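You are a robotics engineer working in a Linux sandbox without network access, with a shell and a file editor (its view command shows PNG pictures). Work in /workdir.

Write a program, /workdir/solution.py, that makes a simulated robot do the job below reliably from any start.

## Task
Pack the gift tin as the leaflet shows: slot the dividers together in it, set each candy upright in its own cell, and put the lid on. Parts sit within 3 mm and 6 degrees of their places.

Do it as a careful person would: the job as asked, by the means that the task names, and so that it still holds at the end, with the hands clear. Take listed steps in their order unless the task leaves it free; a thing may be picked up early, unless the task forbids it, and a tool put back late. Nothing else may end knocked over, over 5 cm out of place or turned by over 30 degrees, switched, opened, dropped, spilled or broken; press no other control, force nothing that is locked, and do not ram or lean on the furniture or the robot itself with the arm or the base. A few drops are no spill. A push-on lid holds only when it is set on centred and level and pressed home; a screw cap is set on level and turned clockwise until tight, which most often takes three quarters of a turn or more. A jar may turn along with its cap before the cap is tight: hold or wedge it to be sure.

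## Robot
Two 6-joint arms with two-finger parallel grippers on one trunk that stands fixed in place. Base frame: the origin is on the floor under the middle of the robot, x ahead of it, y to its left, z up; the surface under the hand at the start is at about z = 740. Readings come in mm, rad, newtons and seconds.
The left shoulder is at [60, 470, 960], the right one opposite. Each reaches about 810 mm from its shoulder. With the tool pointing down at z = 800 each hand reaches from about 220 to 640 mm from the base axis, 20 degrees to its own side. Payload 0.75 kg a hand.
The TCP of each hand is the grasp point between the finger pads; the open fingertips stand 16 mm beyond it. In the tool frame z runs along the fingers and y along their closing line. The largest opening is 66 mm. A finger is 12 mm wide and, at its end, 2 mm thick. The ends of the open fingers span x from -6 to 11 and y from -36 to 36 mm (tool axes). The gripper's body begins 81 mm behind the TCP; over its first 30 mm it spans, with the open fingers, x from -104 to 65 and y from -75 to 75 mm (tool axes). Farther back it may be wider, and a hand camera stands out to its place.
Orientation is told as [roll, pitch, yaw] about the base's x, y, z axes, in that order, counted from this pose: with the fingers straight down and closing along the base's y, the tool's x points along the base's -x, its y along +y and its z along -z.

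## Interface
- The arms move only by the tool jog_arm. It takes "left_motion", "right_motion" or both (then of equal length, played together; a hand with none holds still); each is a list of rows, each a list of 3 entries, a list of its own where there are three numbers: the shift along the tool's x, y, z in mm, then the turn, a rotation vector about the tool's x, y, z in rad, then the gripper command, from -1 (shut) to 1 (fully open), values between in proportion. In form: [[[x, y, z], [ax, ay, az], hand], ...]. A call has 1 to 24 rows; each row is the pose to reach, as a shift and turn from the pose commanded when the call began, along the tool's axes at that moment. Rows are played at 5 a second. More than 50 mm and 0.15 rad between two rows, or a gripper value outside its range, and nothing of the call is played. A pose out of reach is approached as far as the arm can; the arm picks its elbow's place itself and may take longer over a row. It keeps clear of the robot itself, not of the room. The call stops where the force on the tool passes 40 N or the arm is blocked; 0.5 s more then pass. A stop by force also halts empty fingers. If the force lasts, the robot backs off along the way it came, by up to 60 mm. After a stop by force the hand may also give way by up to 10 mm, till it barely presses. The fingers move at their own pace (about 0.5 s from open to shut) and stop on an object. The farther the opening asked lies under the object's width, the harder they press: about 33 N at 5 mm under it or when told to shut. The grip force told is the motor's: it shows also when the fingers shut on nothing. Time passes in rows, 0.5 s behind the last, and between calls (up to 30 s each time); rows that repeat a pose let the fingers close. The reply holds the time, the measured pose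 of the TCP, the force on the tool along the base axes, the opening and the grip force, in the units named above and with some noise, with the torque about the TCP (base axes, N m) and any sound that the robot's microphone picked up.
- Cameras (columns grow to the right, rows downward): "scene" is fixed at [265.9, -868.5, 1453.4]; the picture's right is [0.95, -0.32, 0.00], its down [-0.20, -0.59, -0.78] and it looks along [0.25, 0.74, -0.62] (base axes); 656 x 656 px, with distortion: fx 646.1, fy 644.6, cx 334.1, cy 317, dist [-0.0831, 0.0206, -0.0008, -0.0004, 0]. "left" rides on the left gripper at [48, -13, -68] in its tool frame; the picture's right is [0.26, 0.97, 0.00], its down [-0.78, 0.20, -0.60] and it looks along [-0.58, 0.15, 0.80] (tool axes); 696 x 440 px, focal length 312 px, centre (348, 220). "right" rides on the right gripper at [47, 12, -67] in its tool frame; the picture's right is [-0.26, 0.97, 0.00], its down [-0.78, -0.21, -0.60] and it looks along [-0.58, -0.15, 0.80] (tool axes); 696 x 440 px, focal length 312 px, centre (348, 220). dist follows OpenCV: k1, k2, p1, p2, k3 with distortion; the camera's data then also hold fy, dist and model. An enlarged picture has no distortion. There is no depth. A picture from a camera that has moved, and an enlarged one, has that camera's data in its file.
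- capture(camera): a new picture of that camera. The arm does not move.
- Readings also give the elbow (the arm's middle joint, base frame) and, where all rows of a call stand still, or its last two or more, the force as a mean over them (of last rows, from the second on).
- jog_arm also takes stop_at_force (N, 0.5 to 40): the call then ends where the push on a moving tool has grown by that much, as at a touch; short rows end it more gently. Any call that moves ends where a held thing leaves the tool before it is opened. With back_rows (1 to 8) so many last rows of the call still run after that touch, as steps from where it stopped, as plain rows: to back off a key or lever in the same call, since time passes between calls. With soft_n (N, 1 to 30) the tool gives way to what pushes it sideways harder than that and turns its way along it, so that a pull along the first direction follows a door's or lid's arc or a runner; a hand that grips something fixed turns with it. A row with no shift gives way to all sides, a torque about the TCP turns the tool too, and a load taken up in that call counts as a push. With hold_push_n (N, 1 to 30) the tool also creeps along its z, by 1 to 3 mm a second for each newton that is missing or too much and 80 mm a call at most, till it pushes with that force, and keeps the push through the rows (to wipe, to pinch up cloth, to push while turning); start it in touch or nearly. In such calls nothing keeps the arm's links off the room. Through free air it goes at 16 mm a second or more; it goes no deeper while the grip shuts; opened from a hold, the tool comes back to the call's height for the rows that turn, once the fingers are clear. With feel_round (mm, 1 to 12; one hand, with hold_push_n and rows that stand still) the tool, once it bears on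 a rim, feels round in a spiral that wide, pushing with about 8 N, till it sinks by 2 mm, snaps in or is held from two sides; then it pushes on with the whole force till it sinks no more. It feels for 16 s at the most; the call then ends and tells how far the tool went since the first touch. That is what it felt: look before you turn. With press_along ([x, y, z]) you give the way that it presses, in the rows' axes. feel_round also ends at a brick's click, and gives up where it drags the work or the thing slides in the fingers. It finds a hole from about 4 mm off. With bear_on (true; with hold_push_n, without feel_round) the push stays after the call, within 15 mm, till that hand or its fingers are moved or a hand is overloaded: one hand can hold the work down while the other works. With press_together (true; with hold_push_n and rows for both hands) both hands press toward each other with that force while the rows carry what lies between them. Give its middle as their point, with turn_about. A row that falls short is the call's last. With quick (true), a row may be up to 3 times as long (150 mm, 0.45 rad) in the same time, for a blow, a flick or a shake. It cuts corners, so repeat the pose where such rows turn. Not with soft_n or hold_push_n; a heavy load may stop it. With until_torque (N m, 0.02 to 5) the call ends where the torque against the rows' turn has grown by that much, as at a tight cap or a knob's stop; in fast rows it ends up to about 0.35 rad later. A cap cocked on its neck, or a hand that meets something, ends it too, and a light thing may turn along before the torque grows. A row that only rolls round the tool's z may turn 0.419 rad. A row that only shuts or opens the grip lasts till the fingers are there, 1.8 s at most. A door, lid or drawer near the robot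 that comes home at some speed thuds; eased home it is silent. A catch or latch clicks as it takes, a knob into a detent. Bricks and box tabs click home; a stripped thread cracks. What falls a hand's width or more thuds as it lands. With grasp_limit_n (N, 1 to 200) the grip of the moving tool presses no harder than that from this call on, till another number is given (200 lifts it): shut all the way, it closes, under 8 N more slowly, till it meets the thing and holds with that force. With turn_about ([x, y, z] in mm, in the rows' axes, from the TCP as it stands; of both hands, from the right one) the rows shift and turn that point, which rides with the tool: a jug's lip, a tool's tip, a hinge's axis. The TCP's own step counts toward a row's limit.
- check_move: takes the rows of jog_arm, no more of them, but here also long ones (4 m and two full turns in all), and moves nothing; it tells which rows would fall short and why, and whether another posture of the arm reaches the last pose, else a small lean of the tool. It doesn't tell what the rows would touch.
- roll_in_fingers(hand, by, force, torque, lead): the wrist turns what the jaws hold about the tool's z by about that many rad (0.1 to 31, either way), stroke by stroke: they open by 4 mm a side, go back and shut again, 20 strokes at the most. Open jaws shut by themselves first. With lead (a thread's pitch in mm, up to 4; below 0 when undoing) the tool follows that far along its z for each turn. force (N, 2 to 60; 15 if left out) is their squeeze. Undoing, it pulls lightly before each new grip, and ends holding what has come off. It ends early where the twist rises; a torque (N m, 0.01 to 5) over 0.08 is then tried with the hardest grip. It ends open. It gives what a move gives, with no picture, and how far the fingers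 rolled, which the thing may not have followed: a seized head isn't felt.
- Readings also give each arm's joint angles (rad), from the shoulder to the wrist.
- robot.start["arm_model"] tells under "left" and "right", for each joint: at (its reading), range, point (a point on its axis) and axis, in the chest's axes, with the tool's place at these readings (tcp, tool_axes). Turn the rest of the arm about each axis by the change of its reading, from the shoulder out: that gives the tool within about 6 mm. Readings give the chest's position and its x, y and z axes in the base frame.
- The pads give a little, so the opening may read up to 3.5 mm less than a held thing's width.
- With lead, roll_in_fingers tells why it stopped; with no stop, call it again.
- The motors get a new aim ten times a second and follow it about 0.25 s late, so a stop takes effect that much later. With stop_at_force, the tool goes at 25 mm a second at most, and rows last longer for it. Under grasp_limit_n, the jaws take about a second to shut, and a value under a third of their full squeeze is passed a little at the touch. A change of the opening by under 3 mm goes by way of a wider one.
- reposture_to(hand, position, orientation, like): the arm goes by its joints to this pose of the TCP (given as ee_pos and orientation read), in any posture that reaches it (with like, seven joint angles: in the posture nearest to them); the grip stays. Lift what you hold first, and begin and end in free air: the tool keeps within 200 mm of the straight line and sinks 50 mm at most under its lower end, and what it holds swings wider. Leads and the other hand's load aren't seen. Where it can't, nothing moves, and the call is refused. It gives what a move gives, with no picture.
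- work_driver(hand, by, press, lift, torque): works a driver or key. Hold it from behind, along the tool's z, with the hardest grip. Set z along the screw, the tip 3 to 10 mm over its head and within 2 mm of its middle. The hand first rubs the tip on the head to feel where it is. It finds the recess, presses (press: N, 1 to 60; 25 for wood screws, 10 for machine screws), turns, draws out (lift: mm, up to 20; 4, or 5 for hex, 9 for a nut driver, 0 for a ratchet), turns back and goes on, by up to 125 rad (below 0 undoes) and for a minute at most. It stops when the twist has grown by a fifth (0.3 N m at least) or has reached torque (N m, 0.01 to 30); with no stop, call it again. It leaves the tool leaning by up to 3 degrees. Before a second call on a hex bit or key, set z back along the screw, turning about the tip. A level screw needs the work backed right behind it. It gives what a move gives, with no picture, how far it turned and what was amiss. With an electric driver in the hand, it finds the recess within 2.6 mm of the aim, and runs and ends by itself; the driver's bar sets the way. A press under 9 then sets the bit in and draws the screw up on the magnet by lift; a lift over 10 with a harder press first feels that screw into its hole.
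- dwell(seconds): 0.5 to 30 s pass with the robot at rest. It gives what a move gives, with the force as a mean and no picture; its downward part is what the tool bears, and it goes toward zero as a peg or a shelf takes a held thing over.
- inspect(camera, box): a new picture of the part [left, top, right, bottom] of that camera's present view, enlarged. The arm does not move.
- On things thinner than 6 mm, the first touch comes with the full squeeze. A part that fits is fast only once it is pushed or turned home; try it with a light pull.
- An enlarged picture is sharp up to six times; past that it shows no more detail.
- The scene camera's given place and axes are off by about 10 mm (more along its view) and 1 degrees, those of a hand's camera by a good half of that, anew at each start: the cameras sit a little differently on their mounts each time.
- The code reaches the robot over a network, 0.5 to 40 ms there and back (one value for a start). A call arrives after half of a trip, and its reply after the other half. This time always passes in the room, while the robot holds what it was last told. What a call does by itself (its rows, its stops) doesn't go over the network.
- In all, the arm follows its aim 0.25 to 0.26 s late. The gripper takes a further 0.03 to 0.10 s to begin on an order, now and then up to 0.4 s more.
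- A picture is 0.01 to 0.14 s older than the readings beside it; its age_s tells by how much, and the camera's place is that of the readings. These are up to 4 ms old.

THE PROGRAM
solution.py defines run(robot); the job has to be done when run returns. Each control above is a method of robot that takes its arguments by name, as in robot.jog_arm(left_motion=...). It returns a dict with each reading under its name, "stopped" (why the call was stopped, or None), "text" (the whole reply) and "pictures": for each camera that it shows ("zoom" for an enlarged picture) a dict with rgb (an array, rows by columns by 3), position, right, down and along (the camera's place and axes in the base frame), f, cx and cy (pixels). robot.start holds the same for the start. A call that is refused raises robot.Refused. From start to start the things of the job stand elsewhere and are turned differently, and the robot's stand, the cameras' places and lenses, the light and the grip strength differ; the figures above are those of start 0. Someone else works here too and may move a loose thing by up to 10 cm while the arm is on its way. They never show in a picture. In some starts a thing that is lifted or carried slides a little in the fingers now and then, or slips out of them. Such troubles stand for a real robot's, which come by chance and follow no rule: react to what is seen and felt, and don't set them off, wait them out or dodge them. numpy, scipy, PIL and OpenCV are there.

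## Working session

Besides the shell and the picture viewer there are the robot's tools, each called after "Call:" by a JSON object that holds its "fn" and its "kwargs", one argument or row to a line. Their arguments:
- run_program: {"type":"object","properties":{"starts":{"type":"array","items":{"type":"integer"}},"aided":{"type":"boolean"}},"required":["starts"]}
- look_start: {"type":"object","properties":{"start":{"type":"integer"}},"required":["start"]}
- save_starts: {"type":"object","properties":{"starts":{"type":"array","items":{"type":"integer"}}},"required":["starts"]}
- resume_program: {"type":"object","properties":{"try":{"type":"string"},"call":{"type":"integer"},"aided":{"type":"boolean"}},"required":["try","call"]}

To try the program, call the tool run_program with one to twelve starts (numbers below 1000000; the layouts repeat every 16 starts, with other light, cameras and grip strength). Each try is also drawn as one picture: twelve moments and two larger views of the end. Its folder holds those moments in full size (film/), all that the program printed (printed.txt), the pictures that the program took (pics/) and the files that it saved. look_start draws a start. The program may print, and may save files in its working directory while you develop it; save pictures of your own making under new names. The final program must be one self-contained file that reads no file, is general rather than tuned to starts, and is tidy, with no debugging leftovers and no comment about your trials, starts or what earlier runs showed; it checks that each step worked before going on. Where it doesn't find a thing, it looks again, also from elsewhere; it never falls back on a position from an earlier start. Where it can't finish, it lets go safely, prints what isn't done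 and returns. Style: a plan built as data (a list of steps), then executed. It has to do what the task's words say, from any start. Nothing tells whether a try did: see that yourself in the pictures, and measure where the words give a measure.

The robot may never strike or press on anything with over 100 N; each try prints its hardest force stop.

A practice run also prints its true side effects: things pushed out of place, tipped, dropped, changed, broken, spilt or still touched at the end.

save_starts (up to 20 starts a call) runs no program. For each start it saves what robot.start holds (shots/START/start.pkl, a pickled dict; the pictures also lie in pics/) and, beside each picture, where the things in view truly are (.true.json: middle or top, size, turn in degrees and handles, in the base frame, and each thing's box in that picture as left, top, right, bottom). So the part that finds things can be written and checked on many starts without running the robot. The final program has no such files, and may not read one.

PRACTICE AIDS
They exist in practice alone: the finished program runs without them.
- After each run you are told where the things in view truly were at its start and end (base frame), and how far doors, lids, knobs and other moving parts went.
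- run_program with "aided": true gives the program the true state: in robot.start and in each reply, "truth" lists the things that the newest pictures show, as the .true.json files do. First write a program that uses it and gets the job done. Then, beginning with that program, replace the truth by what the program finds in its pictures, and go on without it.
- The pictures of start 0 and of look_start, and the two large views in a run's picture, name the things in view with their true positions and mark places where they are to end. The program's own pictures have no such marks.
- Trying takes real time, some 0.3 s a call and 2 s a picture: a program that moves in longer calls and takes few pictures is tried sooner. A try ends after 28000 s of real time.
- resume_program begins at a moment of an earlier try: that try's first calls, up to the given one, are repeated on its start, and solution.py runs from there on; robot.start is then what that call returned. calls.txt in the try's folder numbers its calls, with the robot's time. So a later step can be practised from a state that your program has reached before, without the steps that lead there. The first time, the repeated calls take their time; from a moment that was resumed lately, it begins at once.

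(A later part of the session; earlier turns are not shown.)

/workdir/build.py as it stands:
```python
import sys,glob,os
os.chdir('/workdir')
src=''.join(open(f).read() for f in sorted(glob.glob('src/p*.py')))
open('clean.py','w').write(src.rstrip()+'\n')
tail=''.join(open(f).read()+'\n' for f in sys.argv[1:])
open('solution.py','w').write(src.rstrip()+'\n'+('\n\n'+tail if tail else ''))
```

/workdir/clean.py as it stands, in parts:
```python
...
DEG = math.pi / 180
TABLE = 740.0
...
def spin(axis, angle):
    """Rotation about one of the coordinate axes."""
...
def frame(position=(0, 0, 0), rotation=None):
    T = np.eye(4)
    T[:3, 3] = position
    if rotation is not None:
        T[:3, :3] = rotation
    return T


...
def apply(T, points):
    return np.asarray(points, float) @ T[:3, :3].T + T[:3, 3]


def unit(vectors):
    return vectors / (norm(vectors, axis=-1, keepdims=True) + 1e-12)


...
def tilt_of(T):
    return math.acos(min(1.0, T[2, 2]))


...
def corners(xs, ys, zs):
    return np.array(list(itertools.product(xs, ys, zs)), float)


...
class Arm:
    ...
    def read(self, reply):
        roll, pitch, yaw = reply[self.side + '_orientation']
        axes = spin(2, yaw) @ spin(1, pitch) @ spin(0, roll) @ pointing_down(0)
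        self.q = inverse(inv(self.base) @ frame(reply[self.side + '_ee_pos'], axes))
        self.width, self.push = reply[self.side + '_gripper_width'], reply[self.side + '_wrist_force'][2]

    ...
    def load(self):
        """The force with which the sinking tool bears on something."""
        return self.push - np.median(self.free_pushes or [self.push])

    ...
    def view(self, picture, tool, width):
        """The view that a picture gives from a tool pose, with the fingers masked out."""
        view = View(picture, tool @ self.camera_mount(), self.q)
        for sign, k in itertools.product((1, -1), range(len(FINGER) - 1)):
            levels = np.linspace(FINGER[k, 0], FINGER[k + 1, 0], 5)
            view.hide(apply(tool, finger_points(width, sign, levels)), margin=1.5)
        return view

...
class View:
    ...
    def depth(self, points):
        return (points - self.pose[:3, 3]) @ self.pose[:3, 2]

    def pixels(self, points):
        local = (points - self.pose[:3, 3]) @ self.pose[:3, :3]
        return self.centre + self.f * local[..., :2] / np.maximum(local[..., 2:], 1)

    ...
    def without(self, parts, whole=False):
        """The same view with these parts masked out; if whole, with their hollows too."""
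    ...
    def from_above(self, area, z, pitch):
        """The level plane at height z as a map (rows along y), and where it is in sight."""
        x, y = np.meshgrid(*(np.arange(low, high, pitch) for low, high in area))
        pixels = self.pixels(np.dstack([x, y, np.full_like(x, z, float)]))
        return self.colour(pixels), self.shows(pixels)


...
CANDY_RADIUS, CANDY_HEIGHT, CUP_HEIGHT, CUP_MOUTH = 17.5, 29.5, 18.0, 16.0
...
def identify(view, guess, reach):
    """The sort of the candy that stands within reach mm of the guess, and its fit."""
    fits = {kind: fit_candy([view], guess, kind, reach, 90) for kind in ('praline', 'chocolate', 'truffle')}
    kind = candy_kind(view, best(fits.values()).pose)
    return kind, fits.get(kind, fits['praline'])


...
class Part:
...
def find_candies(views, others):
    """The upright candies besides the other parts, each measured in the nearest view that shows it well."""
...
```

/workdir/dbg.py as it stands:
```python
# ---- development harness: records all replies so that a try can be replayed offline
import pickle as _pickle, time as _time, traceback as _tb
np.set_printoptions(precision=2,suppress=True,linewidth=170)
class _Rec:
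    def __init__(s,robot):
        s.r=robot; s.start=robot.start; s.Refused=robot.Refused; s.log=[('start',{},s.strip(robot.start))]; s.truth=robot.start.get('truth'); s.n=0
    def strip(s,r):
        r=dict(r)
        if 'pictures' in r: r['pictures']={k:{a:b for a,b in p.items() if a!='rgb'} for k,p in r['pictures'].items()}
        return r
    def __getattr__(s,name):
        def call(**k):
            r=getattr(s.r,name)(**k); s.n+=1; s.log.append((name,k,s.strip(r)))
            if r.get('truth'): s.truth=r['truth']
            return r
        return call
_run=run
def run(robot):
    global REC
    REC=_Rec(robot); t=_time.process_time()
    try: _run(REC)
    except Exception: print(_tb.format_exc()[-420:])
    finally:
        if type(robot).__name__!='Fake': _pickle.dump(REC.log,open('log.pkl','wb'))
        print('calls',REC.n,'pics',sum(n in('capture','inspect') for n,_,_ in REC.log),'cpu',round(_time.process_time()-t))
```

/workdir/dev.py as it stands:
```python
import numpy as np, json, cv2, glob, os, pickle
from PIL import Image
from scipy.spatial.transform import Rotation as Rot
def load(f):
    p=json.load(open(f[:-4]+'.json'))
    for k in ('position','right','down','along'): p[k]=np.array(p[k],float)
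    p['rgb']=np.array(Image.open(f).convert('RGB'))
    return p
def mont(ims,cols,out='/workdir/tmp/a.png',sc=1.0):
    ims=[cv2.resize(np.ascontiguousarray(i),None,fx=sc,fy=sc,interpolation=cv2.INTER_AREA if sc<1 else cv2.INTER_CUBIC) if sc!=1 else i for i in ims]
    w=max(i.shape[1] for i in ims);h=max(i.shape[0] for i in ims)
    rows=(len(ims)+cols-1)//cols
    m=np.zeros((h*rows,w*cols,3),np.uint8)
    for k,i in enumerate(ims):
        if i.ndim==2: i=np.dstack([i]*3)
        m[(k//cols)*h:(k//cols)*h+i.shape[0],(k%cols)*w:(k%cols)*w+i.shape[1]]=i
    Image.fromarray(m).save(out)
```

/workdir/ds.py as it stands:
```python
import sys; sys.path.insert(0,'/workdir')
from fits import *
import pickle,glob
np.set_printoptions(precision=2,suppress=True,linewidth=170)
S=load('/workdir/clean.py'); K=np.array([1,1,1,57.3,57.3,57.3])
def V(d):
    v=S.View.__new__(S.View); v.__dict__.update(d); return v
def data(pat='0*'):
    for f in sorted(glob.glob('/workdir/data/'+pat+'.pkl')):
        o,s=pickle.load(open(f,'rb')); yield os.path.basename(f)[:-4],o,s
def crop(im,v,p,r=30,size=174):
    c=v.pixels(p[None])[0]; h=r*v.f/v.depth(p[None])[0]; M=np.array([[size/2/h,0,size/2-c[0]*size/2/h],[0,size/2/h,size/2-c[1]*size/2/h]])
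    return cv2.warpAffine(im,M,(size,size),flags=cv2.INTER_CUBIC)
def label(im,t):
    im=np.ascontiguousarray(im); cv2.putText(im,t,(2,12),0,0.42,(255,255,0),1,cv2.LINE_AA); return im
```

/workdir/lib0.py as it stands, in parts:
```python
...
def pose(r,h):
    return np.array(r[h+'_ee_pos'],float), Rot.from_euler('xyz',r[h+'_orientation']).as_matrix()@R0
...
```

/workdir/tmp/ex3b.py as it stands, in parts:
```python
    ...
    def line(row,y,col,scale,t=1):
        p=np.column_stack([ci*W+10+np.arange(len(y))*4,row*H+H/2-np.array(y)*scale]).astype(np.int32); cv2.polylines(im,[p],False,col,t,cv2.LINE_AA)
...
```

```bash
cd /workdir && python build.py dev_run.py dbg.py && grep -h -E "dropped|TROUBLE" runs/034_start*/notes.txt | cut -c1-110; cat fits.py | head -60
```

```text
[120] dropped praline [429.0, -210.0, 755.0] 0 from [ 465.52 -218.16]
[144] dropped chocolate [450.0, -336.0, 759.0] 0 from [ 470.16 -345.46]
[165] dropped truffle [427.0, -304.0, 760.0] 142 from [ 502.31 -288.49]
[187] dropped praline [526.0, -209.0, 755.0] 0 from [ 526.48 -201.59]
[211] dropped divinity [473.0, -206.0, 755.0] 0 from [ 476.88 -272.  ]
[230] dropped chocolate [478.0, -365.0, 759.0] 0 from [ 470.68 -395.55]
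[250] dropped praline [295.0, -254.0, 755.0] 0 from [ 326.47 -262.69]
[271] dropped divinity [594.0, -204.0, 755.0] 0 from [ 590.51 -193.84]
[293] dropped praline [503.0, -264.0, 762.0] 15 from [ 497.95 -290.87]
[127] TROUBLE the praline is not where it was
[151] dropped divinity [315.0, -289.0, 759.0] 0 from [ 316.46 -273.01]
[173] dropped chocolate [533.0, -305.0, 755.0] 0 from [ 548.43 -322.55]
[196] dropped truffle [578.0, -204.0, 755.0] 0 from [ 556.99 -198.41]
[217] dropped praline [598.0, -278.0, 755.0] 0 from [ 604.22 -312.24]
[237] dropped praline [460.0, -253.0, 762.0] 15 from [ 452.85 -240.57]
[257] dropped praline [436.0, -391.0, 760.0] 142 from [ 428.49 -348.01]
[118] dropped praline [529.0, 190.0, 755.0] 0 from [526.44 209.66]
[140] dropped divinity [366.0, -92.0, 755.0] 0 from [ 376.03 -107.95]
[162] dropped praline [459.0, -397.0, 17.0] 81 from [ 391.74 -396.69]
[181] dropped praline [322.0, -310.0, 755.0] 0 from [ 312.97 -291.79]
[202] dropped praline [350.0, 26.0, 757.0] 81 from [344.35  28.31]
[227] dropped chocolate [582.0, -291.0, 759.0] 0 from [ 554.16 -297.61]
[246] dropped chocolate [394.0, -361.0, 757.0] 81 from [ 388.13 -360.26]
[250] TROUBLE the truffle is not where it was
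[119] dropped chocolate [363.0, 160.0, 755.0] 0 from [333.78 149.7 ]
[139] dropped praline [412.0, -168.0, 759.0] 0 from [ 398.57 -146.25]
[160] dropped divinity [495.0, -268.0, 761.0] 81 from [ 564.1  -202.63]
[179] dropped truffle [517.0, -138.0, 759.0] 0 from [ 526.8  -160.63]
[202] dropped divinity [508.0, -70.0, 759.0] 0 from [498.83 -69.83]
[223] dropped praline [454.0, 25.0, 755.0] 0 from [465.51   0.17]
[249] dropped praline [528.0, -345.0, 755.0] 0 from [ 537.58 -346.92]
[271] dropped praline [366.0, 101.0, 755.0] 0 from [352.22  79.95]
[116] dropped divinity [575.0, -250.0, 761.0] 92 from [ 578.96 -198.39]
[139] dropped praline [358.0, 194.0, 755.0] 0 from [364.94 205.22]
[162] dropped divinity [374.0, -367.0, 757.0] 81 from [ 390.19 -356.19]
[184] dropped chocolate [413.0, 146.0, 755.0] 0 from [417.88 136.05]
[205] dropped praline [632.0, -384.0, 756.0] 142 from [ 588.56 -334.82]
[222] TROUBLE the right arm stopped: out of reach
[262] dropped praline [311.0, 49.0, 755.0] 0 from [325.27  32.09]
[290] dropped praline [615.0, -135.0, 755.0] 0 from [ 613.42 -155.68]
[115] dropped praline [515.0, -337.0, 755.0] 0 from [ 487.92 -335.19]
[136] dropped praline [464.0, -37.0, 755.0] 0 from [455.85 -45.58]
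[157] dropped chocolate [556.0, -34.0, 756.0] 82 from [572.72 -73.43]
[176] dropped chocolate [456.0, -145.0, 759.0] 0 from [ 456.24 -133.48]
[196] dropped truffle [498.0, -76.0, 759.0] 0 from [ 499.94 -105.44]
[215] dropped praline [477.0, -246.0, 759.0] 0 from [ 495.12 -252.79]
[235] dropped divinity [318.0, -12.0, 755.0] 0 from [314.72 -45.21]
[254] dropped divinity [570.0, -362.0, 755.0] 0 from [ 581.97 -386.62]
"""replay a run with the present solution.py; collect all fits. usage: fits.py RUN call,call,... [cols]"""
import sys,os,importlib.util,io,contextlib; sys.path.insert(0,'/workdir')
import numpy as np,cv2
from replay import *
from dev import mont
def load(path='/workdir/solution.py'):
    sp=importlib.util.spec_from_file_location('S',path); S=importlib.util.module_from_spec(sp); sys.modules['S']=S; sp.loader.exec_module(S); return S
def replay(d,S=None,stop=10**9):
    S=S or load(); F=[]; of=S.fit; fk=Fake(os.path.abspath(d),stop)
    def fit(views,g,o,*a,**k):
        r=of(views,g,o,*a,**k); F.append((fk.i,views,g,o,a,r)); return r
    S.fit=fit; cwd=os.getcwd(); os.chdir('/workdir/tmp')
    try:
        with contextlib.redirect_stdout(io.StringIO()): S.run(fk)
    except Done: pass
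    os.chdir(cwd); S.fit=of
    return S,F
def show(S,v,o,pose,reach=1):
    im=v.rgb.astype(np.float32); im[v.clear==0]=im[v.clear==0]*.85+(0,0,30); im=np.clip(im,0,255).astype(np.uint8)
    (p,t,out),f,c=o(v,pose); px=v.pixels(S.apply(pose,p)); n=S.unit(v.pixels(S.apply(pose,p+t))-px)[:,::-1]*(1,-1)
    n*=np.sign(((v.pixels(S.apply(pose,p+out))-px)*n).sum(1))[:,None]
    span=np.clip(reach*v.f/np.maximum(v.depth(S.apply(pose,p)),1),2,60); off,found=S.seek(v,px,n,span,f,c); ok=found&(abs(off)<span/2)
    for u,a,b in zip(px,ok,found):
        if abs(u).max()<3000: cv2.circle(im,tuple(np.round(u*8).astype(int).tolist()),8,(0,255,0) if a else (255,255,0) if b else (0,80,255),-1,cv2.LINE_AA,3)
    return im
if __name__=='__main__':
    ims=[]
    for d,calls in zip(sys.argv[1::2],sys.argv[2::2]):
        calls=[int(c) for c in calls.split(',')]; S,F=replay(glob.glob(f'/workdir/runs/{d}')[0],stop=max(calls)+2)
        for c in calls:
            fs=[f for f in F if f[0]==c]
            if not fs: print('no fit at',c); continue
            i,views,g,o,a,r=fs[-1]; ims.append(show(S,views[-1],o,r.pose,a[-1][-1] if a else 1)); print(c,r.matched,round(r.share,2))
    mont(ims,min(2,len(ims)))
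```

```bash
cd /workdir && cat > tmp/dr1.py <<'E'
from ds import *
ims=[]
for f in sorted(glob.glob('/workdir/runs/034_start*/drop.pkl')):
    d=pickle.load(open(f,'rb'))
    for c in d['close']:
        x=min([t for t in c['truth'] if c['kind'] in t['name']],key=lambda t:np.linalg.norm(np.array(t['centre'][:2])-c['guess'][:2,3]))
        if x.get('tilt',0)>5:
            v=V(c['view']); print(f[-14:-9],x,v.pose[:3,3],v.f,v.rgb.shape)
            ims.append(label(crop(v.rgb,v,np.array(x['centre'],float),32,300),f"{c['kind']} {x['tilt']} y{x['yaw']}"))
mont(ims,4)
E
PYTHONPATH=. python tmp/dr1.py
```

```text
Traceback (most recent call last):
  File "/workdir/tmp/dr1.py", line 1, in <module>
    from ds import *
  File "/workdir/ds.py", line 2, in <module>
    from fits import *
  File "/workdir/fits.py", line 3, in <module>
    import numpy as np,cv2
ModuleNotFoundError: No module named 'cv2'
```

View /workdir/tmp/a.png

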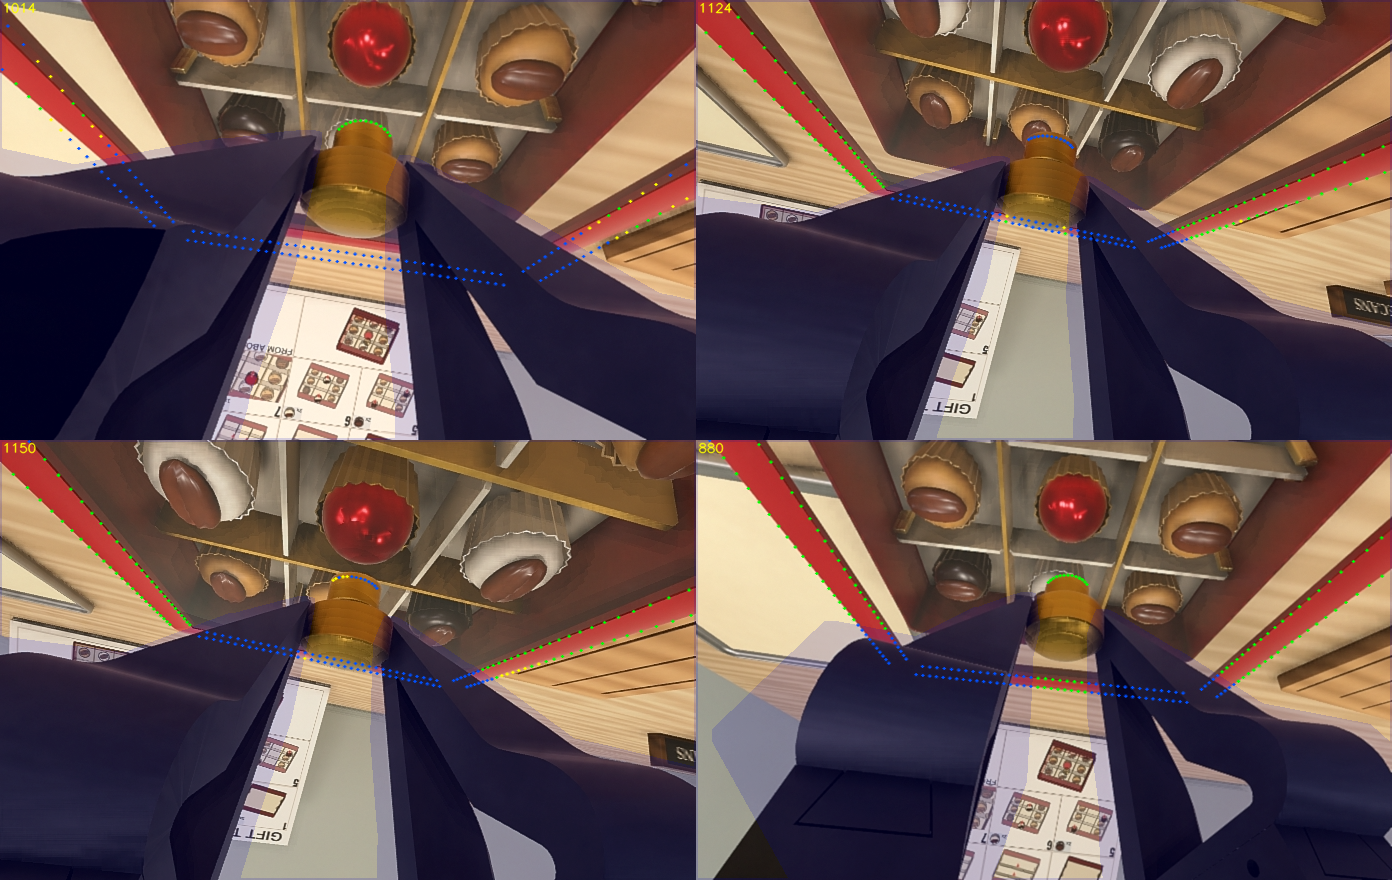

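```bash
cd /workdir && echo $PYTHONPATH && sed -i '1i import sys; sys.path.insert(0,"/workdir")' tmp/dr1.py && python tmp/dr1.py
```

```text
art48 {'name': 'foil truffle', 'centre': [427.0, -304.0, 760.0], 'size': [35.0, 35.0, 30.0], 'yaw': 99.0, 'tilt': 142, 'foot_top_z': [734.0, 786.0]} [ 442.64 -290.65  955.47] 1258.6 (440, 696, 3)
art48 {'name': 'pecan praline', 'centre': [503.0, -264.0, 762.0], 'size': [35.0, 35.0, 30.0], 'yaw': 4.0, 'tilt': 15, 'foot_top_z': [743.0, 781.0]} [ 477.88 -278.14  957.18] 1282.1 (440, 696, 3)
art50 {'name': 'pecan praline', 'centre': [460.0, -253.0, 762.0], 'size': [35.0, 35.0, 30.0], 'yaw': 7.0, 'tilt': 15, 'foot_top_z': [743.0, 781.0]} [ 457.12 -229.74  955.89] 1282.1 (440, 696, 3)
art50 {'name': 'pecan praline', 'centre': [436.0, -391.0, 760.0], 'size': [35.0, 35.0, 30.0], 'yaw': 180.0, 'tilt': 142, 'foot_top_z': [733.0, 786.0]} [ 459.25 -374.83  955.21] 1247.2 (440, 696, 3)
art53 {'name': 'pecan praline', 'centre': [459.0, -397.0, 17.0], 'size': [35.0, 35.0, 30.0], 'yaw': -147.0, 'tilt': 81, 'foot_top_z': [-4.0, 38.0]} [ 477.15 -383.22  953.69] 1258.6 (440, 696, 3)
art53 {'name': 'pecan praline', 'centre': [350.0, 26.0, 757.0], 'size': [35.0, 35.0, 30.0], 'yaw': -44.0, 'tilt': 81, 'foot_top_z': [734.0, 780.0]} [372.44   8.87 950.52] 1261.7 (440, 696, 3)
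art53 {'name': 'pecan chocolate', 'centre': [394.0, -361.0, 757.0], 'size': [35.0, 35.0, 30.0], 'yaw': -51.0, 'tilt': 81, 'foot_top_z': [732.0, 781.0]} [ 373.1  -349.31  953.9 ] 1276.5 (440, 696, 3)
art55 {'name': 'divinity candy', 'centre': [495.0, -268.0, 761.0], 'size': [35.0, 35.0, 30.0], 'yaw': -173.0, 'tilt': 81, 'foot_top_z': [734.0, 787.0]} [ 514.82 -275.2   955.62] 1247.2 (440, 696, 3)
art58 {'name': 'divinity candy', 'centre': [575.0, -250.0, 761.0], 'size': [35.0, 35.0, 30.0], 'yaw': 139.0, 'tilt': 92, 'foot_top_z': [741.0, 781.0]} [ 564.8  -274.64  956.37] 1258.6 (440, 696, 3)
art58 {'name': 'divinity candy', 'centre': [374.0, -367.0, 757.0], 'size': [35.0, 35.0, 30.0], 'yaw': -176.0, 'tilt': 81, 'foot_top_z': [731.0, 783.0]} [ 347.84 -355.86  952.67] 1269.1 (440, 696, 3)
art58 {'name': 'pecan praline', 'centre': [632.0, -384.0, 756.0], 'size': [35.0, 35.0, 30.0], 'yaw': -138.0, 'tilt': 142, 'foot_top_z': [729.0, 783.0]} [ 631.54 -409.44  952.24] 1269.1 (440, 696, 3)
art60 {'name': 'pecan chocolate', 'centre': [556.0, -34.0, 756.0], 'size': [35.0, 35.0, 30.0], 'yaw': 95.0, 'tilt': 82, 'foot_top_z': [733.0, 779.0]} [519.84 -33.61 948.09] 1254.4 (440, 696, 3)
```

View /workdir/tmp/a.png

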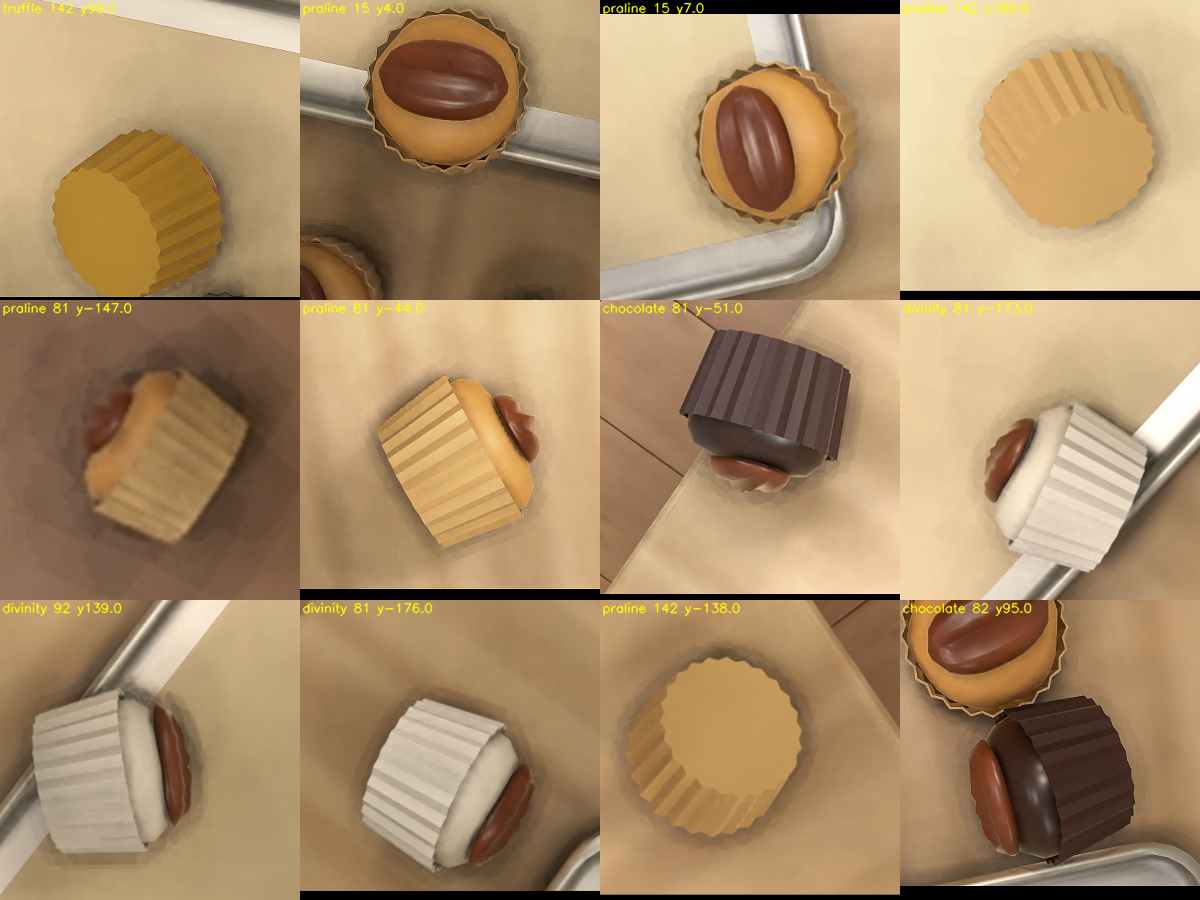

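```bash
cd /workdir && cat > tmp/fallen.py <<'E'
def lying(spot, heading, tilt):
    """Pose of a candy that has toppled towards a heading, with its middle over a spot."""
    return frame(spot[:3, 3] + (0, 0, LYING_HEIGHT), spin(2, heading) @ spin(1, tilt)) @ frame((0, 0, -CANDY_HEIGHT / 2))


def grain(view, scale):
    """The direction of the edges at each pixel, as a double angle; short where there are none."""
    smooth = cv2.GaussianBlur(np.log(view.rgb + np.float32(25)), (0, 0), 0.2 * scale)
    down, right = np.gradient(smooth * scale, axis=(0, 1))
    tensor = np.dstack([(down ** 2 - right ** 2).sum(2), -2 * (down * right).sum(2), (down ** 2 + right ** 2).sum(2)])
    tensor = cv2.GaussianBlur(tensor.astype(np.float32), (0, 0), 0.6 * scale)
    return tensor[..., :2] / (tensor[..., 2:] + EPS) * view.clear[..., None]


def cup_lines(eye):
    """Points, tangents and weights of the pleats and rims of a paper cup that show from a place."""
    spokes = np.array([spin(2, angle * DEG)[:, 0] for angle in range(0, 360, 10)])
    sight, flare = unit(eye), (CUP_MOUTH + 0.7 - CUP_FOOT) / CUP_HEIGHT
    facing, lines = (spokes - (0, 0, flare)) @ sight, []
    for z, along, weight in ((-4, True, -1), (0, False, 1.5), (3, True, 1), (7, True, 1), (11, True, 1), (15, True, 1),
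                             (CUP_HEIGHT, False, 1.5), (22, True, -1)):
        shown = spokes[(facing > 0) | (z == 0 and sight[2] < -0.2)]
        tangents = flare * shown + (0, 0, 1) if along else np.cross((0, 0, 1), shown)
        lines.append(np.column_stack([(CUP_FOOT + flare * z) * shown + (0, 0, z), tangents, np.full(len(shown), weight)]))
    return np.split(np.vstack(lines), (3, 6), 1)


def find_fallen(view, spot, reach):
    """The likeliest pose of a toppled candy within reach mm of a spot, and its score up to 1."""
    directions = grain(view, view.f / view.depth(spot[:3, 3])).astype(np.float32)
    steps, found = np.arange(-reach, reach + 0.1, 1.5), []
    shifts = corners(steps, steps, [0])
    for heading, tilt in itertools.product(range(0, 360, 10), LYING_TILTS):
        pose = lying(spot, heading * DEG, tilt * DEG)
        points, tangents, weights = cup_lines((inv(pose) @ view.pose)[:3, 3])
        x, y = unit(view.pixels(apply(pose, points + tangents)) - view.pixels(apply(pose, points))).T
        seen = cv2.remap(directions, view.pixels(apply(pose, points) + shifts[:, None]).astype(np.float32), None, cv2.INTER_LINEAR)
        scores = (seen * np.column_stack([x * x - y * y, 2 * x * y]) * weights).sum((1, 2)) / weights[weights > 0].sum()
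        found.append((scores.max(), frame(shifts[scores.argmax()]) @ pose))
    DBG[:]=found
    return max(found, key=lambda entry: entry[0])
LYING_HEIGHT=16.5; CUP_FOOT=13.3; LYING_TILTS=(81,142); EPS=0.0006; DBG=[]
E
cat > tmp/dr2.py <<'E'
from ds import *
import time
exec(open('/workdir/tmp/fallen.py').read(),S.__dict__)
ims=[]; ups=[]
for f in sorted(glob.glob('/workdir/runs/034_start*/drop.pkl')):
    d=pickle.load(open(f,'rb'))
    for c in d['close']:
        x=min([t for t in c['truth'] if c['kind'] in t['name']],key=lambda t:np.linalg.norm(np.array(t['centre'][:2])-c['guess'][:2,3]))
        v=V(c['view']); t=time.time(); sc,pose=S.find_fallen(v,c['guess'],21); t=time.time()-t
        kind,seen=S.identify(v,c['guess'],12)
        mid=S.apply(pose,(0,0,14.75))
        if x.get('tilt',0)>20:
            ax=pose[:3,2]; rival=max(s for s,p in S.DBG if p[:3,2]@ax<0.7)
            print(f[-14:-9],c['kind'],x['tilt'],'score %.2f rival %.2f tilt %.0f'%(sc,rival,S.tilt_of(pose)*57.3),mid-x['centre'],'upright',kind,round(seen.share,2),'t %.1f'%t)
            im=v.rgb.copy(); p,tg,w=S.cup_lines((np.linalg.inv(pose)@v.pose)[:3,3])
            for a,b,ww in zip(v.pixels(S.apply(pose,p-0.7*tg)),v.pixels(S.apply(pose,p+0.7*tg)),w[:,0]): cv2.line(im,tuple(a.astype(int).tolist()),tuple(b.astype(int).tolist()),(0,255,0) if ww>0 else (0,0,255),1)
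            ims.append(label(crop(im,v,mid,32,300),f"{c['kind']} {x['tilt']} {sc:.2f}"))
        else: ups.append((round(float(sc),2),round(seen.share,2),kind==c['kind']))
print(ups)
mont(ims,4)
E
python tmp/dr2.py
```

```text
art48 truffle 142 score 0.71 rival 0.45 tilt 142 [  2.41 -11.87   0.5 ] upright divinity 0.12 t 0.6
art50 praline 142 score 0.63 rival 0.47 tilt 142 [2.69 4.41 0.5 ] upright divinity 0.0 t 0.5
art53 praline 81 score 0.44 rival 0.42 tilt 81 [ 17.05   6.   739.5 ] upright divinity 0.1 t 0.5
art53 praline 81 score 0.82 rival 0.63 tilt 81 [-4.08 -0.91 -0.5 ] upright praline 0.15 t 0.5
art53 chocolate 81 score 0.83 rival 0.66 tilt 81 [-5.28 -3.31 -0.5 ] upright divinity 0.15 t 0.5
art55 divinity 81 score 0.85 rival 0.64 tilt 81 [-3.74 -4.7  -0.5 ] upright divinity 0.23 t 0.5
art58 divinity 92 score 0.70 rival 0.70 tilt 81 [ 8.04 20.2  -0.5 ] upright divinity 0.28 t 0.5
art58 divinity 81 score 0.88 rival 0.66 tilt 81 [ 4.87  6.01 -0.5 ] upright chocolate 0.2 t 0.4
art58 praline 142 score 0.56 rival 0.42 tilt 142 [3.6  7.74 0.5 ] upright praline 0.0 t 0.5
art60 chocolate 82 score 0.84 rival 0.58 tilt 81 [-3.35 -5.95  0.5 ] upright divinity 0.33 t 0.6
[(0.51, 1.0, True), (0.46, 1.0, True), (0.49, 0.37, False), (0.51, 1.0, True), (0.46, 1.0, True), (0.47, 1.0, True), (0.52, 1.0, True), (0.45, 0.95, True), (0.51, 1.0, True), (0.52, 1.0, True), (0.49, 1.0, True), (0.5, 0.73, True), (0.47, 1.0, True), (0.5, 1.0, True), (0.52, 1.0, True), (0.52, 1.0, True), (0.5, 0.98, True), (0.5, 0.98, True), (0.45, 1.0, True), (0.47, 0.98, True), (0.51, 1.0, True), (0.51, 1.0, True), (0.48, 1.0, True), (0.51, 1.0, True), (0.5, 1.0, True), (0.51, 1.0, True), (0.48, 1.0, True), (0.48, 1.0, True), (0.49, 1.0, True), (0.46, 1.0, True), (0.47, 1.0, True), (0.45, 1.0, True), (0.45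, 1.0, True), (0.49, 1.0, True), (0.48, 1.0, True)]
```

View /workdir/tmp/a.png

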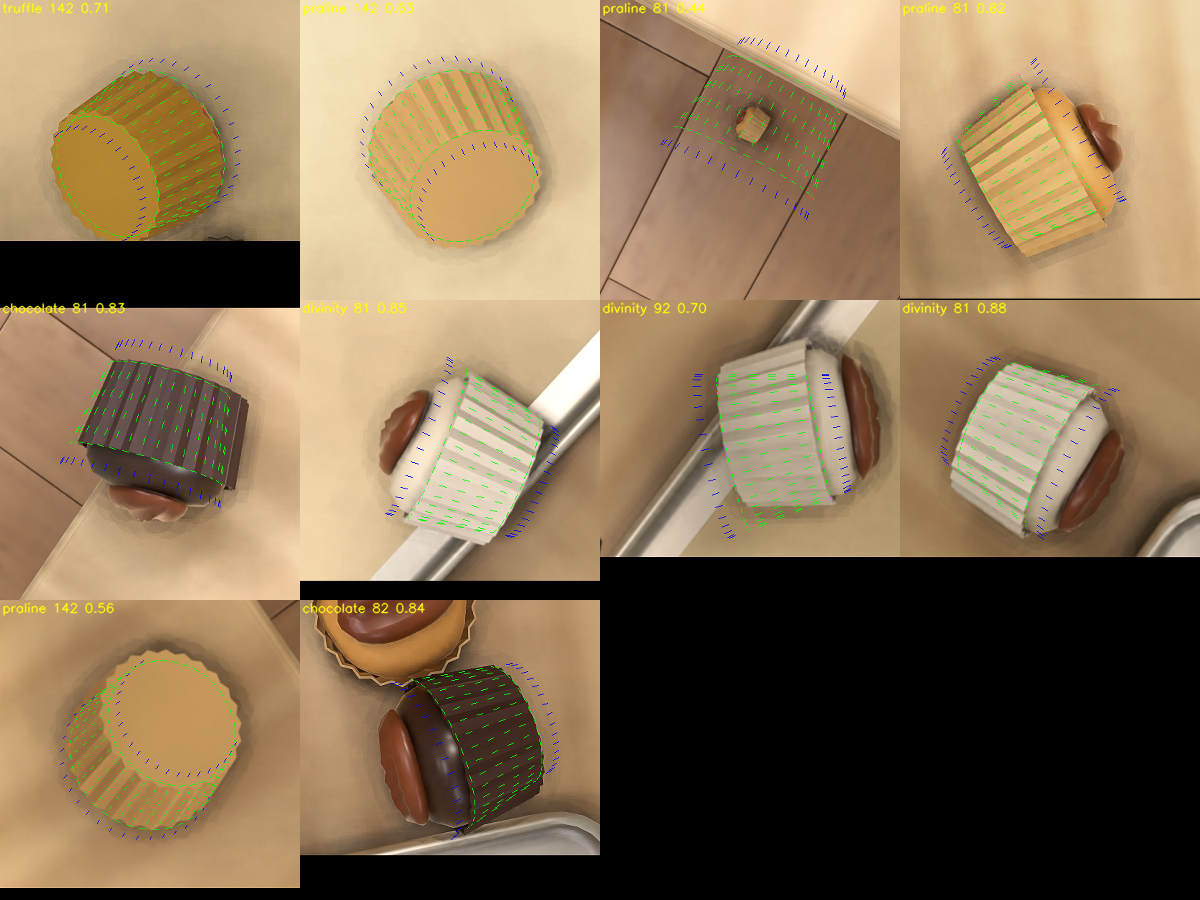

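```bash
cd /workdir && cat > tmp/fallen.py <<'E'
def lying(spot, heading, tilt):
    """Pose of a candy that has toppled towards a heading, with its middle over a spot."""
    return frame(spot[:3, 3] + (0, 0, LYING_HEIGHT), spin(2, heading) @ spin(1, tilt)) @ frame((0, 0, -CANDY_HEIGHT / 2))


def grain(view, scale, blur, floor):
    """The direction of the edges at each pixel, as a double angle; short where there are none."""
    smooth = cv2.GaussianBlur(np.log(view.rgb + np.float32(25)), (0, 0), blur * scale)
    down, right = np.gradient(smooth * scale, axis=(0, 1))
    tensor = np.dstack([(down ** 2 - right ** 2).sum(2), -2 * (down * right).sum(2), (down ** 2 + right ** 2).sum(2)])
    tensor = cv2.GaussianBlur(tensor.astype(np.float32), (0, 0), 0.6 * scale)
    return (tensor[..., :2] / (tensor[..., 2:] + floor) * view.clear[..., None]).astype(np.float32)


def cup_lines(eye):
    """Points, tangents and weights of the pleats and rims of a paper cup that show from a place."""
    spokes = np.array([spin(2, angle * DEG)[:, 0] for angle in range(0, 360, 10)])
    sight, flare = unit(eye - (0, 0, 15)), (CUP_MOUTH + 0.7 - CUP_FOOT) / CUP_HEIGHT
    facing, pleats, rims = (spokes - (0, 0, flare)) @ sight, [], []
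    for z, along, weight in ((-4, True, -1), (0, False, 1.5), (3, True, 1), (7, True, 1), (11, True, 1), (15, True, 1),
                             (CUP_HEIGHT, False, 1.5), (22, True, -1)):
        shown = spokes[(facing > 0) | (z == 0 and sight[2] < -0.2)]
        tangents = flare * shown + (0, 0, 1) if along else np.cross((0, 0, 1), shown)
        (pleats if along else rims).append(np.column_stack([(CUP_FOOT + flare * z) * shown + (0, 0, z), tangents, np.full(len(shown), weight)]))
    across = unit(np.cross(sight, (0, 0, 1)))
    if sight[2] > -0.4:
        rims += [[[*(s * r * across + (0, 0, z)), *(s * dr * across + (0, 0, 1)), WD]] for s in (1, -1)
             for r, z, dr in ((15.5, 19.5, -0.3), (14.8, 21, -0.6), (13.5, 22.5, -1), (12, 23.8, -1.5), (4, 29, -4), (1, 29.5, -20))]
    return [np.split(np.vstack(l), (3, 6), 1) for l in (pleats, rims)]


def find_fallen(view, spot, reach):
    """The likeliest pose of a toppled candy within reach mm of a spot, and its score up to 1."""
    scale = view.f / view.depth(spot[:3, 3])
    fields = grain(view, scale, 0.2, EPS), grain(view, scale, BL, EPS2)
    steps, found = np.arange(-reach, reach + 0.1, 1.5), []
    shifts = corners(steps, steps, [0])
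    for heading, tilt in itertools.product(range(0, 360, 10), LYING_TILTS):
        pose = lying(spot, heading * DEG, tilt * DEG); scores=0; tot=0
        for directions,(points, tangents, weights) in zip(fields,cup_lines((inv(pose) @ view.pose)[:3, 3])):
            x, y = unit(view.pixels(apply(pose, points + 0.1*tangents)) - view.pixels(apply(pose, points))).T
            seen = cv2.remap(directions, view.pixels(apply(pose, points) + shifts[:, None]).astype(np.float32), None, cv2.INTER_LINEAR)
            scores = scores+ (seen * np.column_stack([x * x - y * y, 2 * x * y]) * weights).sum((1, 2)); tot+=weights[weights > 0].sum()
        found.append((scores.max()/tot, frame(shifts[scores.argmax()]) @ pose))
    DBG[:]=found
    return max(found, key=lambda entry: entry[0])
LYING_HEIGHT=16.5; CUP_FOOT=13.3; LYING_TILTS=(81,100,142); EPS=0.0006; EPS2=0.001; BL=0.9; WD=2; DBG=[]
E
cat > tmp/dr2.py <<'E'
from ds import *
import time
exec(open('/workdir/tmp/fallen.py').read(),S.__dict__)
C=[]
for f in sorted(glob.glob('/workdir/runs/034_start*/drop.pkl')):
    d=pickle.load(open(f,'rb'))
    for c in d['close']:
        x=min([t for t in c['truth'] if c['kind'] in t['name']],key=lambda t:np.linalg.norm(np.array(t['centre'][:2])-c['guess'][:2,3]))
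        C.append((c,x))
for cfg in sys.argv[1:]:
    exec(cfg,S.__dict__); ims=[]; ups=[]; out=[]
    for i,(c,x) in enumerate(C):
        if x.get('tilt',0)<20 and i%3: continue
        v=V(c['view']); sc,pose=S.find_fallen(v,c['guess'],21)
        mid=S.apply(pose,(0,0,14.75))
        if x.get('tilt',0)>20 and x['centre'][2]>700:
            ax=pose[:3,2]; rival=max(s for s,p in S.DBG if p[:3,2]@ax<0.7)
            out.append('%d/%.0f %.2f-%.2f'%(x['tilt'],S.tilt_of(pose)*57.3,sc,rival))
            im=v.rgb.copy()
            for p,tg,w in S.cup_lines((np.linalg.inv(pose)@v.pose)[:3,3]):
              tg=S.unit(tg)
              for a,b,ww in zip(v.pixels(S.apply(pose,p-0.7*tg)),v.pixels(S.apply(pose,p+0.7*tg)),w[:,0]): cv2.line(im,tuple(a.astype(int).tolist()),tuple(b.astype(int).tolist()),(0,255,0) if ww>0 else (0,0,255),1)
            ims.append(label(crop(im,v,mid,32,300),f"{c['kind']} {x['tilt']} {sc:.2f}"))
        else: ups.append(round(float(sc),2))
    print(cfg,'|',' | '.join(out),'| junk',max(ups))
mont(ims,3)
E
python tmp/dr2.py "EPS=.0002;EPS2=.0003" "EPS=.0002;EPS2=.002" "EPS=.0006;EPS2=.001;BL=0.6" "EPS=.0003;EPS2=.001;BL=0.9"
```

```text
EPS=.0002;EPS2=.0003 | 142/142 0.80-0.43 | 142/142 0.73-0.47 | 81/81 0.84-0.72 | 81/81 0.85-0.73 | 81/81 0.84-0.72 | 92/100 0.81-0.74 | 81/81 0.85-0.79 | 142/142 0.67-0.43 | 82/81 0.81-0.67 | junk 0.58
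EPS=.0002;EPS2=.002 | 142/142 0.76-0.41 | 142/142 0.64-0.45 | 81/81 0.81-0.68 | 81/81 0.82-0.70 | 81/81 0.80-0.68 | 92/100 0.78-0.70 | 81/81 0.83-0.74 | 142/142 0.58-0.40 | 82/81 0.80-0.64 | junk 0.56
EPS=.0006;EPS2=.001;BL=0.6 | 142/142 0.75-0.41 | 142/142 0.64-0.44 | 81/81 0.81-0.70 | 81/81 0.79-0.70 | 81/81 0.83-0.73 | 92/100 0.78-0.72 | 81/81 0.84-0.76 | 142/142 0.59-0.40 | 82/81 0.80-0.64 | junk 0.56
EPS=.0003;EPS2=.001;BL=0.9 | 142/142 0.78-0.41 | 142/142 0.68-0.46 | 81/81 0.83-0.70 | 81/81 0.83-0.71 | 81/81 0.81-0.69 | 92/100 0.79-0.71 | 81/81 0.83-0.76 | 142/142 0.62-0.41 | 82/81 0.80-0.65 | junk 0.57
```

View /workdir/tmp/a.png

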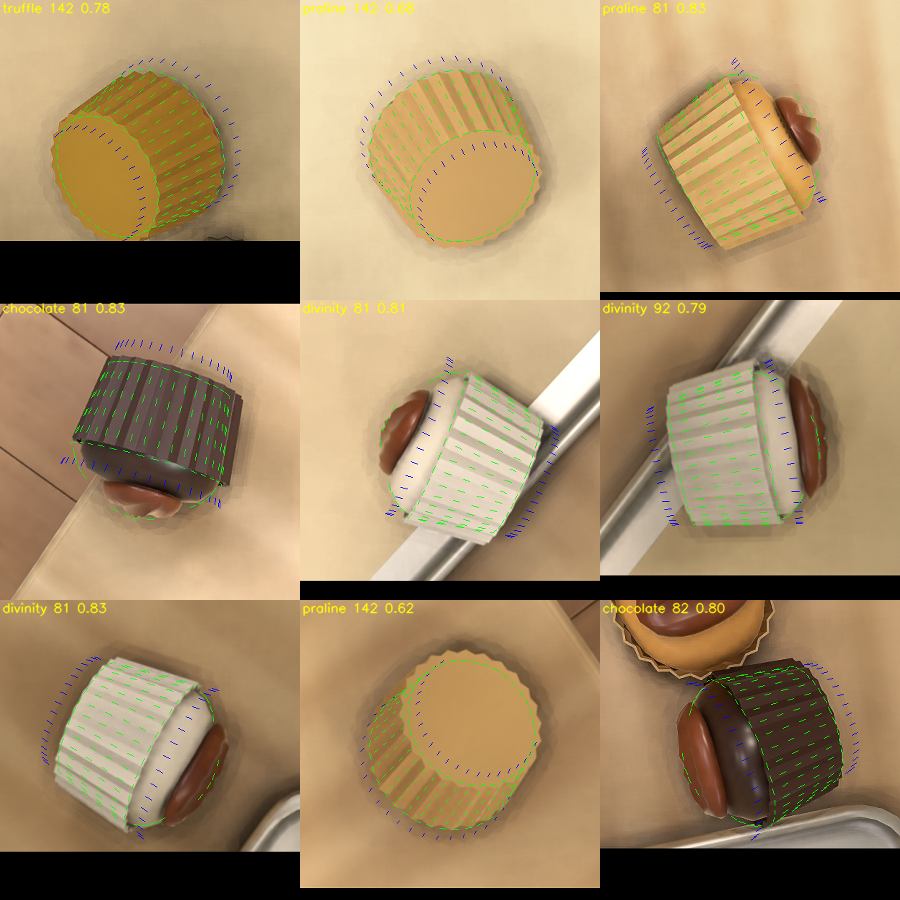

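```bash
cd /workdir && cat > tmp/blobs.py <<'E'
def round_spots(views, area):
    """Places at which the pictures show a closed outline the size of a candy, the clearest first."""
    pitch, total, weight = 1.5, 0, 0
    spokes = [spin(2, angle * DEG)[:2, 0] for angle in range(0, 360, 30)]
    for view in views:
        rgb, seen = view.from_above(area, TABLE + Z, pitch)
        smooth = cv2.GaussianBlur(np.log(rgb + 25), (0, 0), 0.7)
        dy, dx = np.gradient(smooth, axis=(0, 1))
        edges = []
        for x, y in spokes:
            step = np.minimum(norm(dx * x + dy * y, axis=2), CAP) / CAP
            band = np.zeros((33, 33), np.uint8)
            cv2.line(band, *(np.round(16 + r / pitch * np.array([x, y])).astype(int).tolist() for r in (12, 21)), 1)
            edges.append(cv2.dilate(step.astype(np.float32), band))
        closed = np.sort(edges, 0)[:4].mean(0)
        gx, gy = np.meshgrid(*(np.arange(low, high, pitch) for low, high in area))
        near = cv2.erode(seen.astype(np.uint8), np.ones((15, 15))) * (300 / norm(np.dstack([gx, gy, 0 * gx + TABLE]) - view.pose[:3, 3], axis=2)) ** 6
        total, weight = total + closed * near, weight + near
    score = cv2.GaussianBlur((total / (weight + 0.05)).astype(np.float32), (0, 0), 2)
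    peaks = np.argwhere((score == cv2.dilate(score, np.ones((25, 25)))) & (score > 0.2))
    DBG[:] = [score]
    return sorted(((score[j, i], area[0][0] + i * pitch, area[1][0] + j * pitch) for j, i in peaks), reverse=True)
Z=19; CAP=0.12; DBG=[]
E
cat > tmp/dr3.py <<'E'
from ds import *
import time
exec(open(sys.argv[1]).read(),S.__dict__); ims=[]
for cfg in sys.argv[2:]: exec(cfg,S.__dict__)
for f in sorted(glob.glob('/workdir/runs/034_start*/drop.pkl')):
    d=pickle.load(open(f,'rb')); views=[V(v) for v in d['views']]; parts=[S.Part(*p) for p in d['parts']]
    fixed=[p for p in parts if p.kind not in S.CANDIES]
    t=time.time(); vs=[v.without([p for p in fixed if p.kind in ('tin','lid','leaflet')]) for v in views]
    spots=S.round_spots(vs,S.CANDY_AREA); t=time.time()-t
    T=[x for x in d['truth'] if x['size'][0]==35 and x['centre'][2]>700]
    up=S.find_candies(views,fixed); out=[]
    for sc,x,y in spots[:30]:
        if any(np.linalg.norm(p.pose[:2,3]-(x,y))<22 for p in up): continue
        k=min(T,key=lambda t:np.linalg.norm(np.array(t['centre'][:2])-(x,y))); e=np.linalg.norm(np.array(k['centre'][:2])-(x,y))
        out.append('%.2f'%sc+('[%s %d e%.0f]'%(k['name'][-6:],k.get('tilt',0),e) if e<25 else ''))
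    print(f[-14:-9],'t %.0f'%t,'upright',len(up),'toppled',sum(x.get('tilt',0)>20 for x in T),' '.join(out[:14]))
    im=cv2.cvtColor(np.clip(S.DBG[0]*255,0,255).astype(np.uint8),cv2.COLOR_GRAY2RGB)
    for x in T: cv2.circle(im,(int((x['centre'][0]-210)/1.5),int((x['centre'][1]+650)/1.5)),16,(255,0,0) if x.get('tilt',0)>20 else (0,160,0),1)
    ims.append(im)
mont(ims,3)
E
python tmp/dr3.py tmp/blobs.py
```

```text
art48 t 3 upright 8 toppled 1 0.85[ruffle 142 e16] 0.54 0.50 0.48 0.48 0.46 0.42 0.40 0.39 0.37 0.36 0.36 0.36 0.35
art50 t 3 upright 14 toppled 1 0.54 0.53 0.50 0.48 0.43 0.39 0.38 0.37 0.37 0.36 0.34 0.34 0.34 0.34
art53 t 3 upright 7 toppled 2 0.89[colate 81 e7] 0.52 0.52 0.41 0.40 0.38 0.36 0.36 0.35 0.35 0.33 0.33 0.32 0.32
art55 t 3 upright 9 toppled 1 0.75[ candy 81 e7] 0.51 0.45 0.39 0.36 0.36 0.36 0.34 0.33 0.33 0.32 0.32 0.32 0.32
art58 t 3 upright 7 toppled 3 0.85[ candy 81 e7] 0.67[ candy 92 e16] 0.56 0.41 0.37 0.37 0.36 0.35 0.34 0.34 0.34[raline 142 e11] 0.33 0.33 0.33
art60 t 3 upright 9 toppled 1 0.92[colate 82 e4] 0.47 0.40 0.36 0.33 0.32 0.31 0.31 0.30 0.29 0.28 0.27 0.27 0.27
numpy/_core/_methods.py:134: RuntimeWarning: overflow encountered in reduce
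  ret = umr_sum(arr, axis, dtype, out, keepdims, where=where)
<string>:18: RuntimeWarning: invalid value encountered in multiply
/workdir/tmp/dr3.py:17: RuntimeWarning: invalid value encountered in cast
  im=cv2.cvtColor(np.clip(S.DBG[0]*255,0,255).astype(np.uint8),cv2.COLOR_GRAY2RGB)
```

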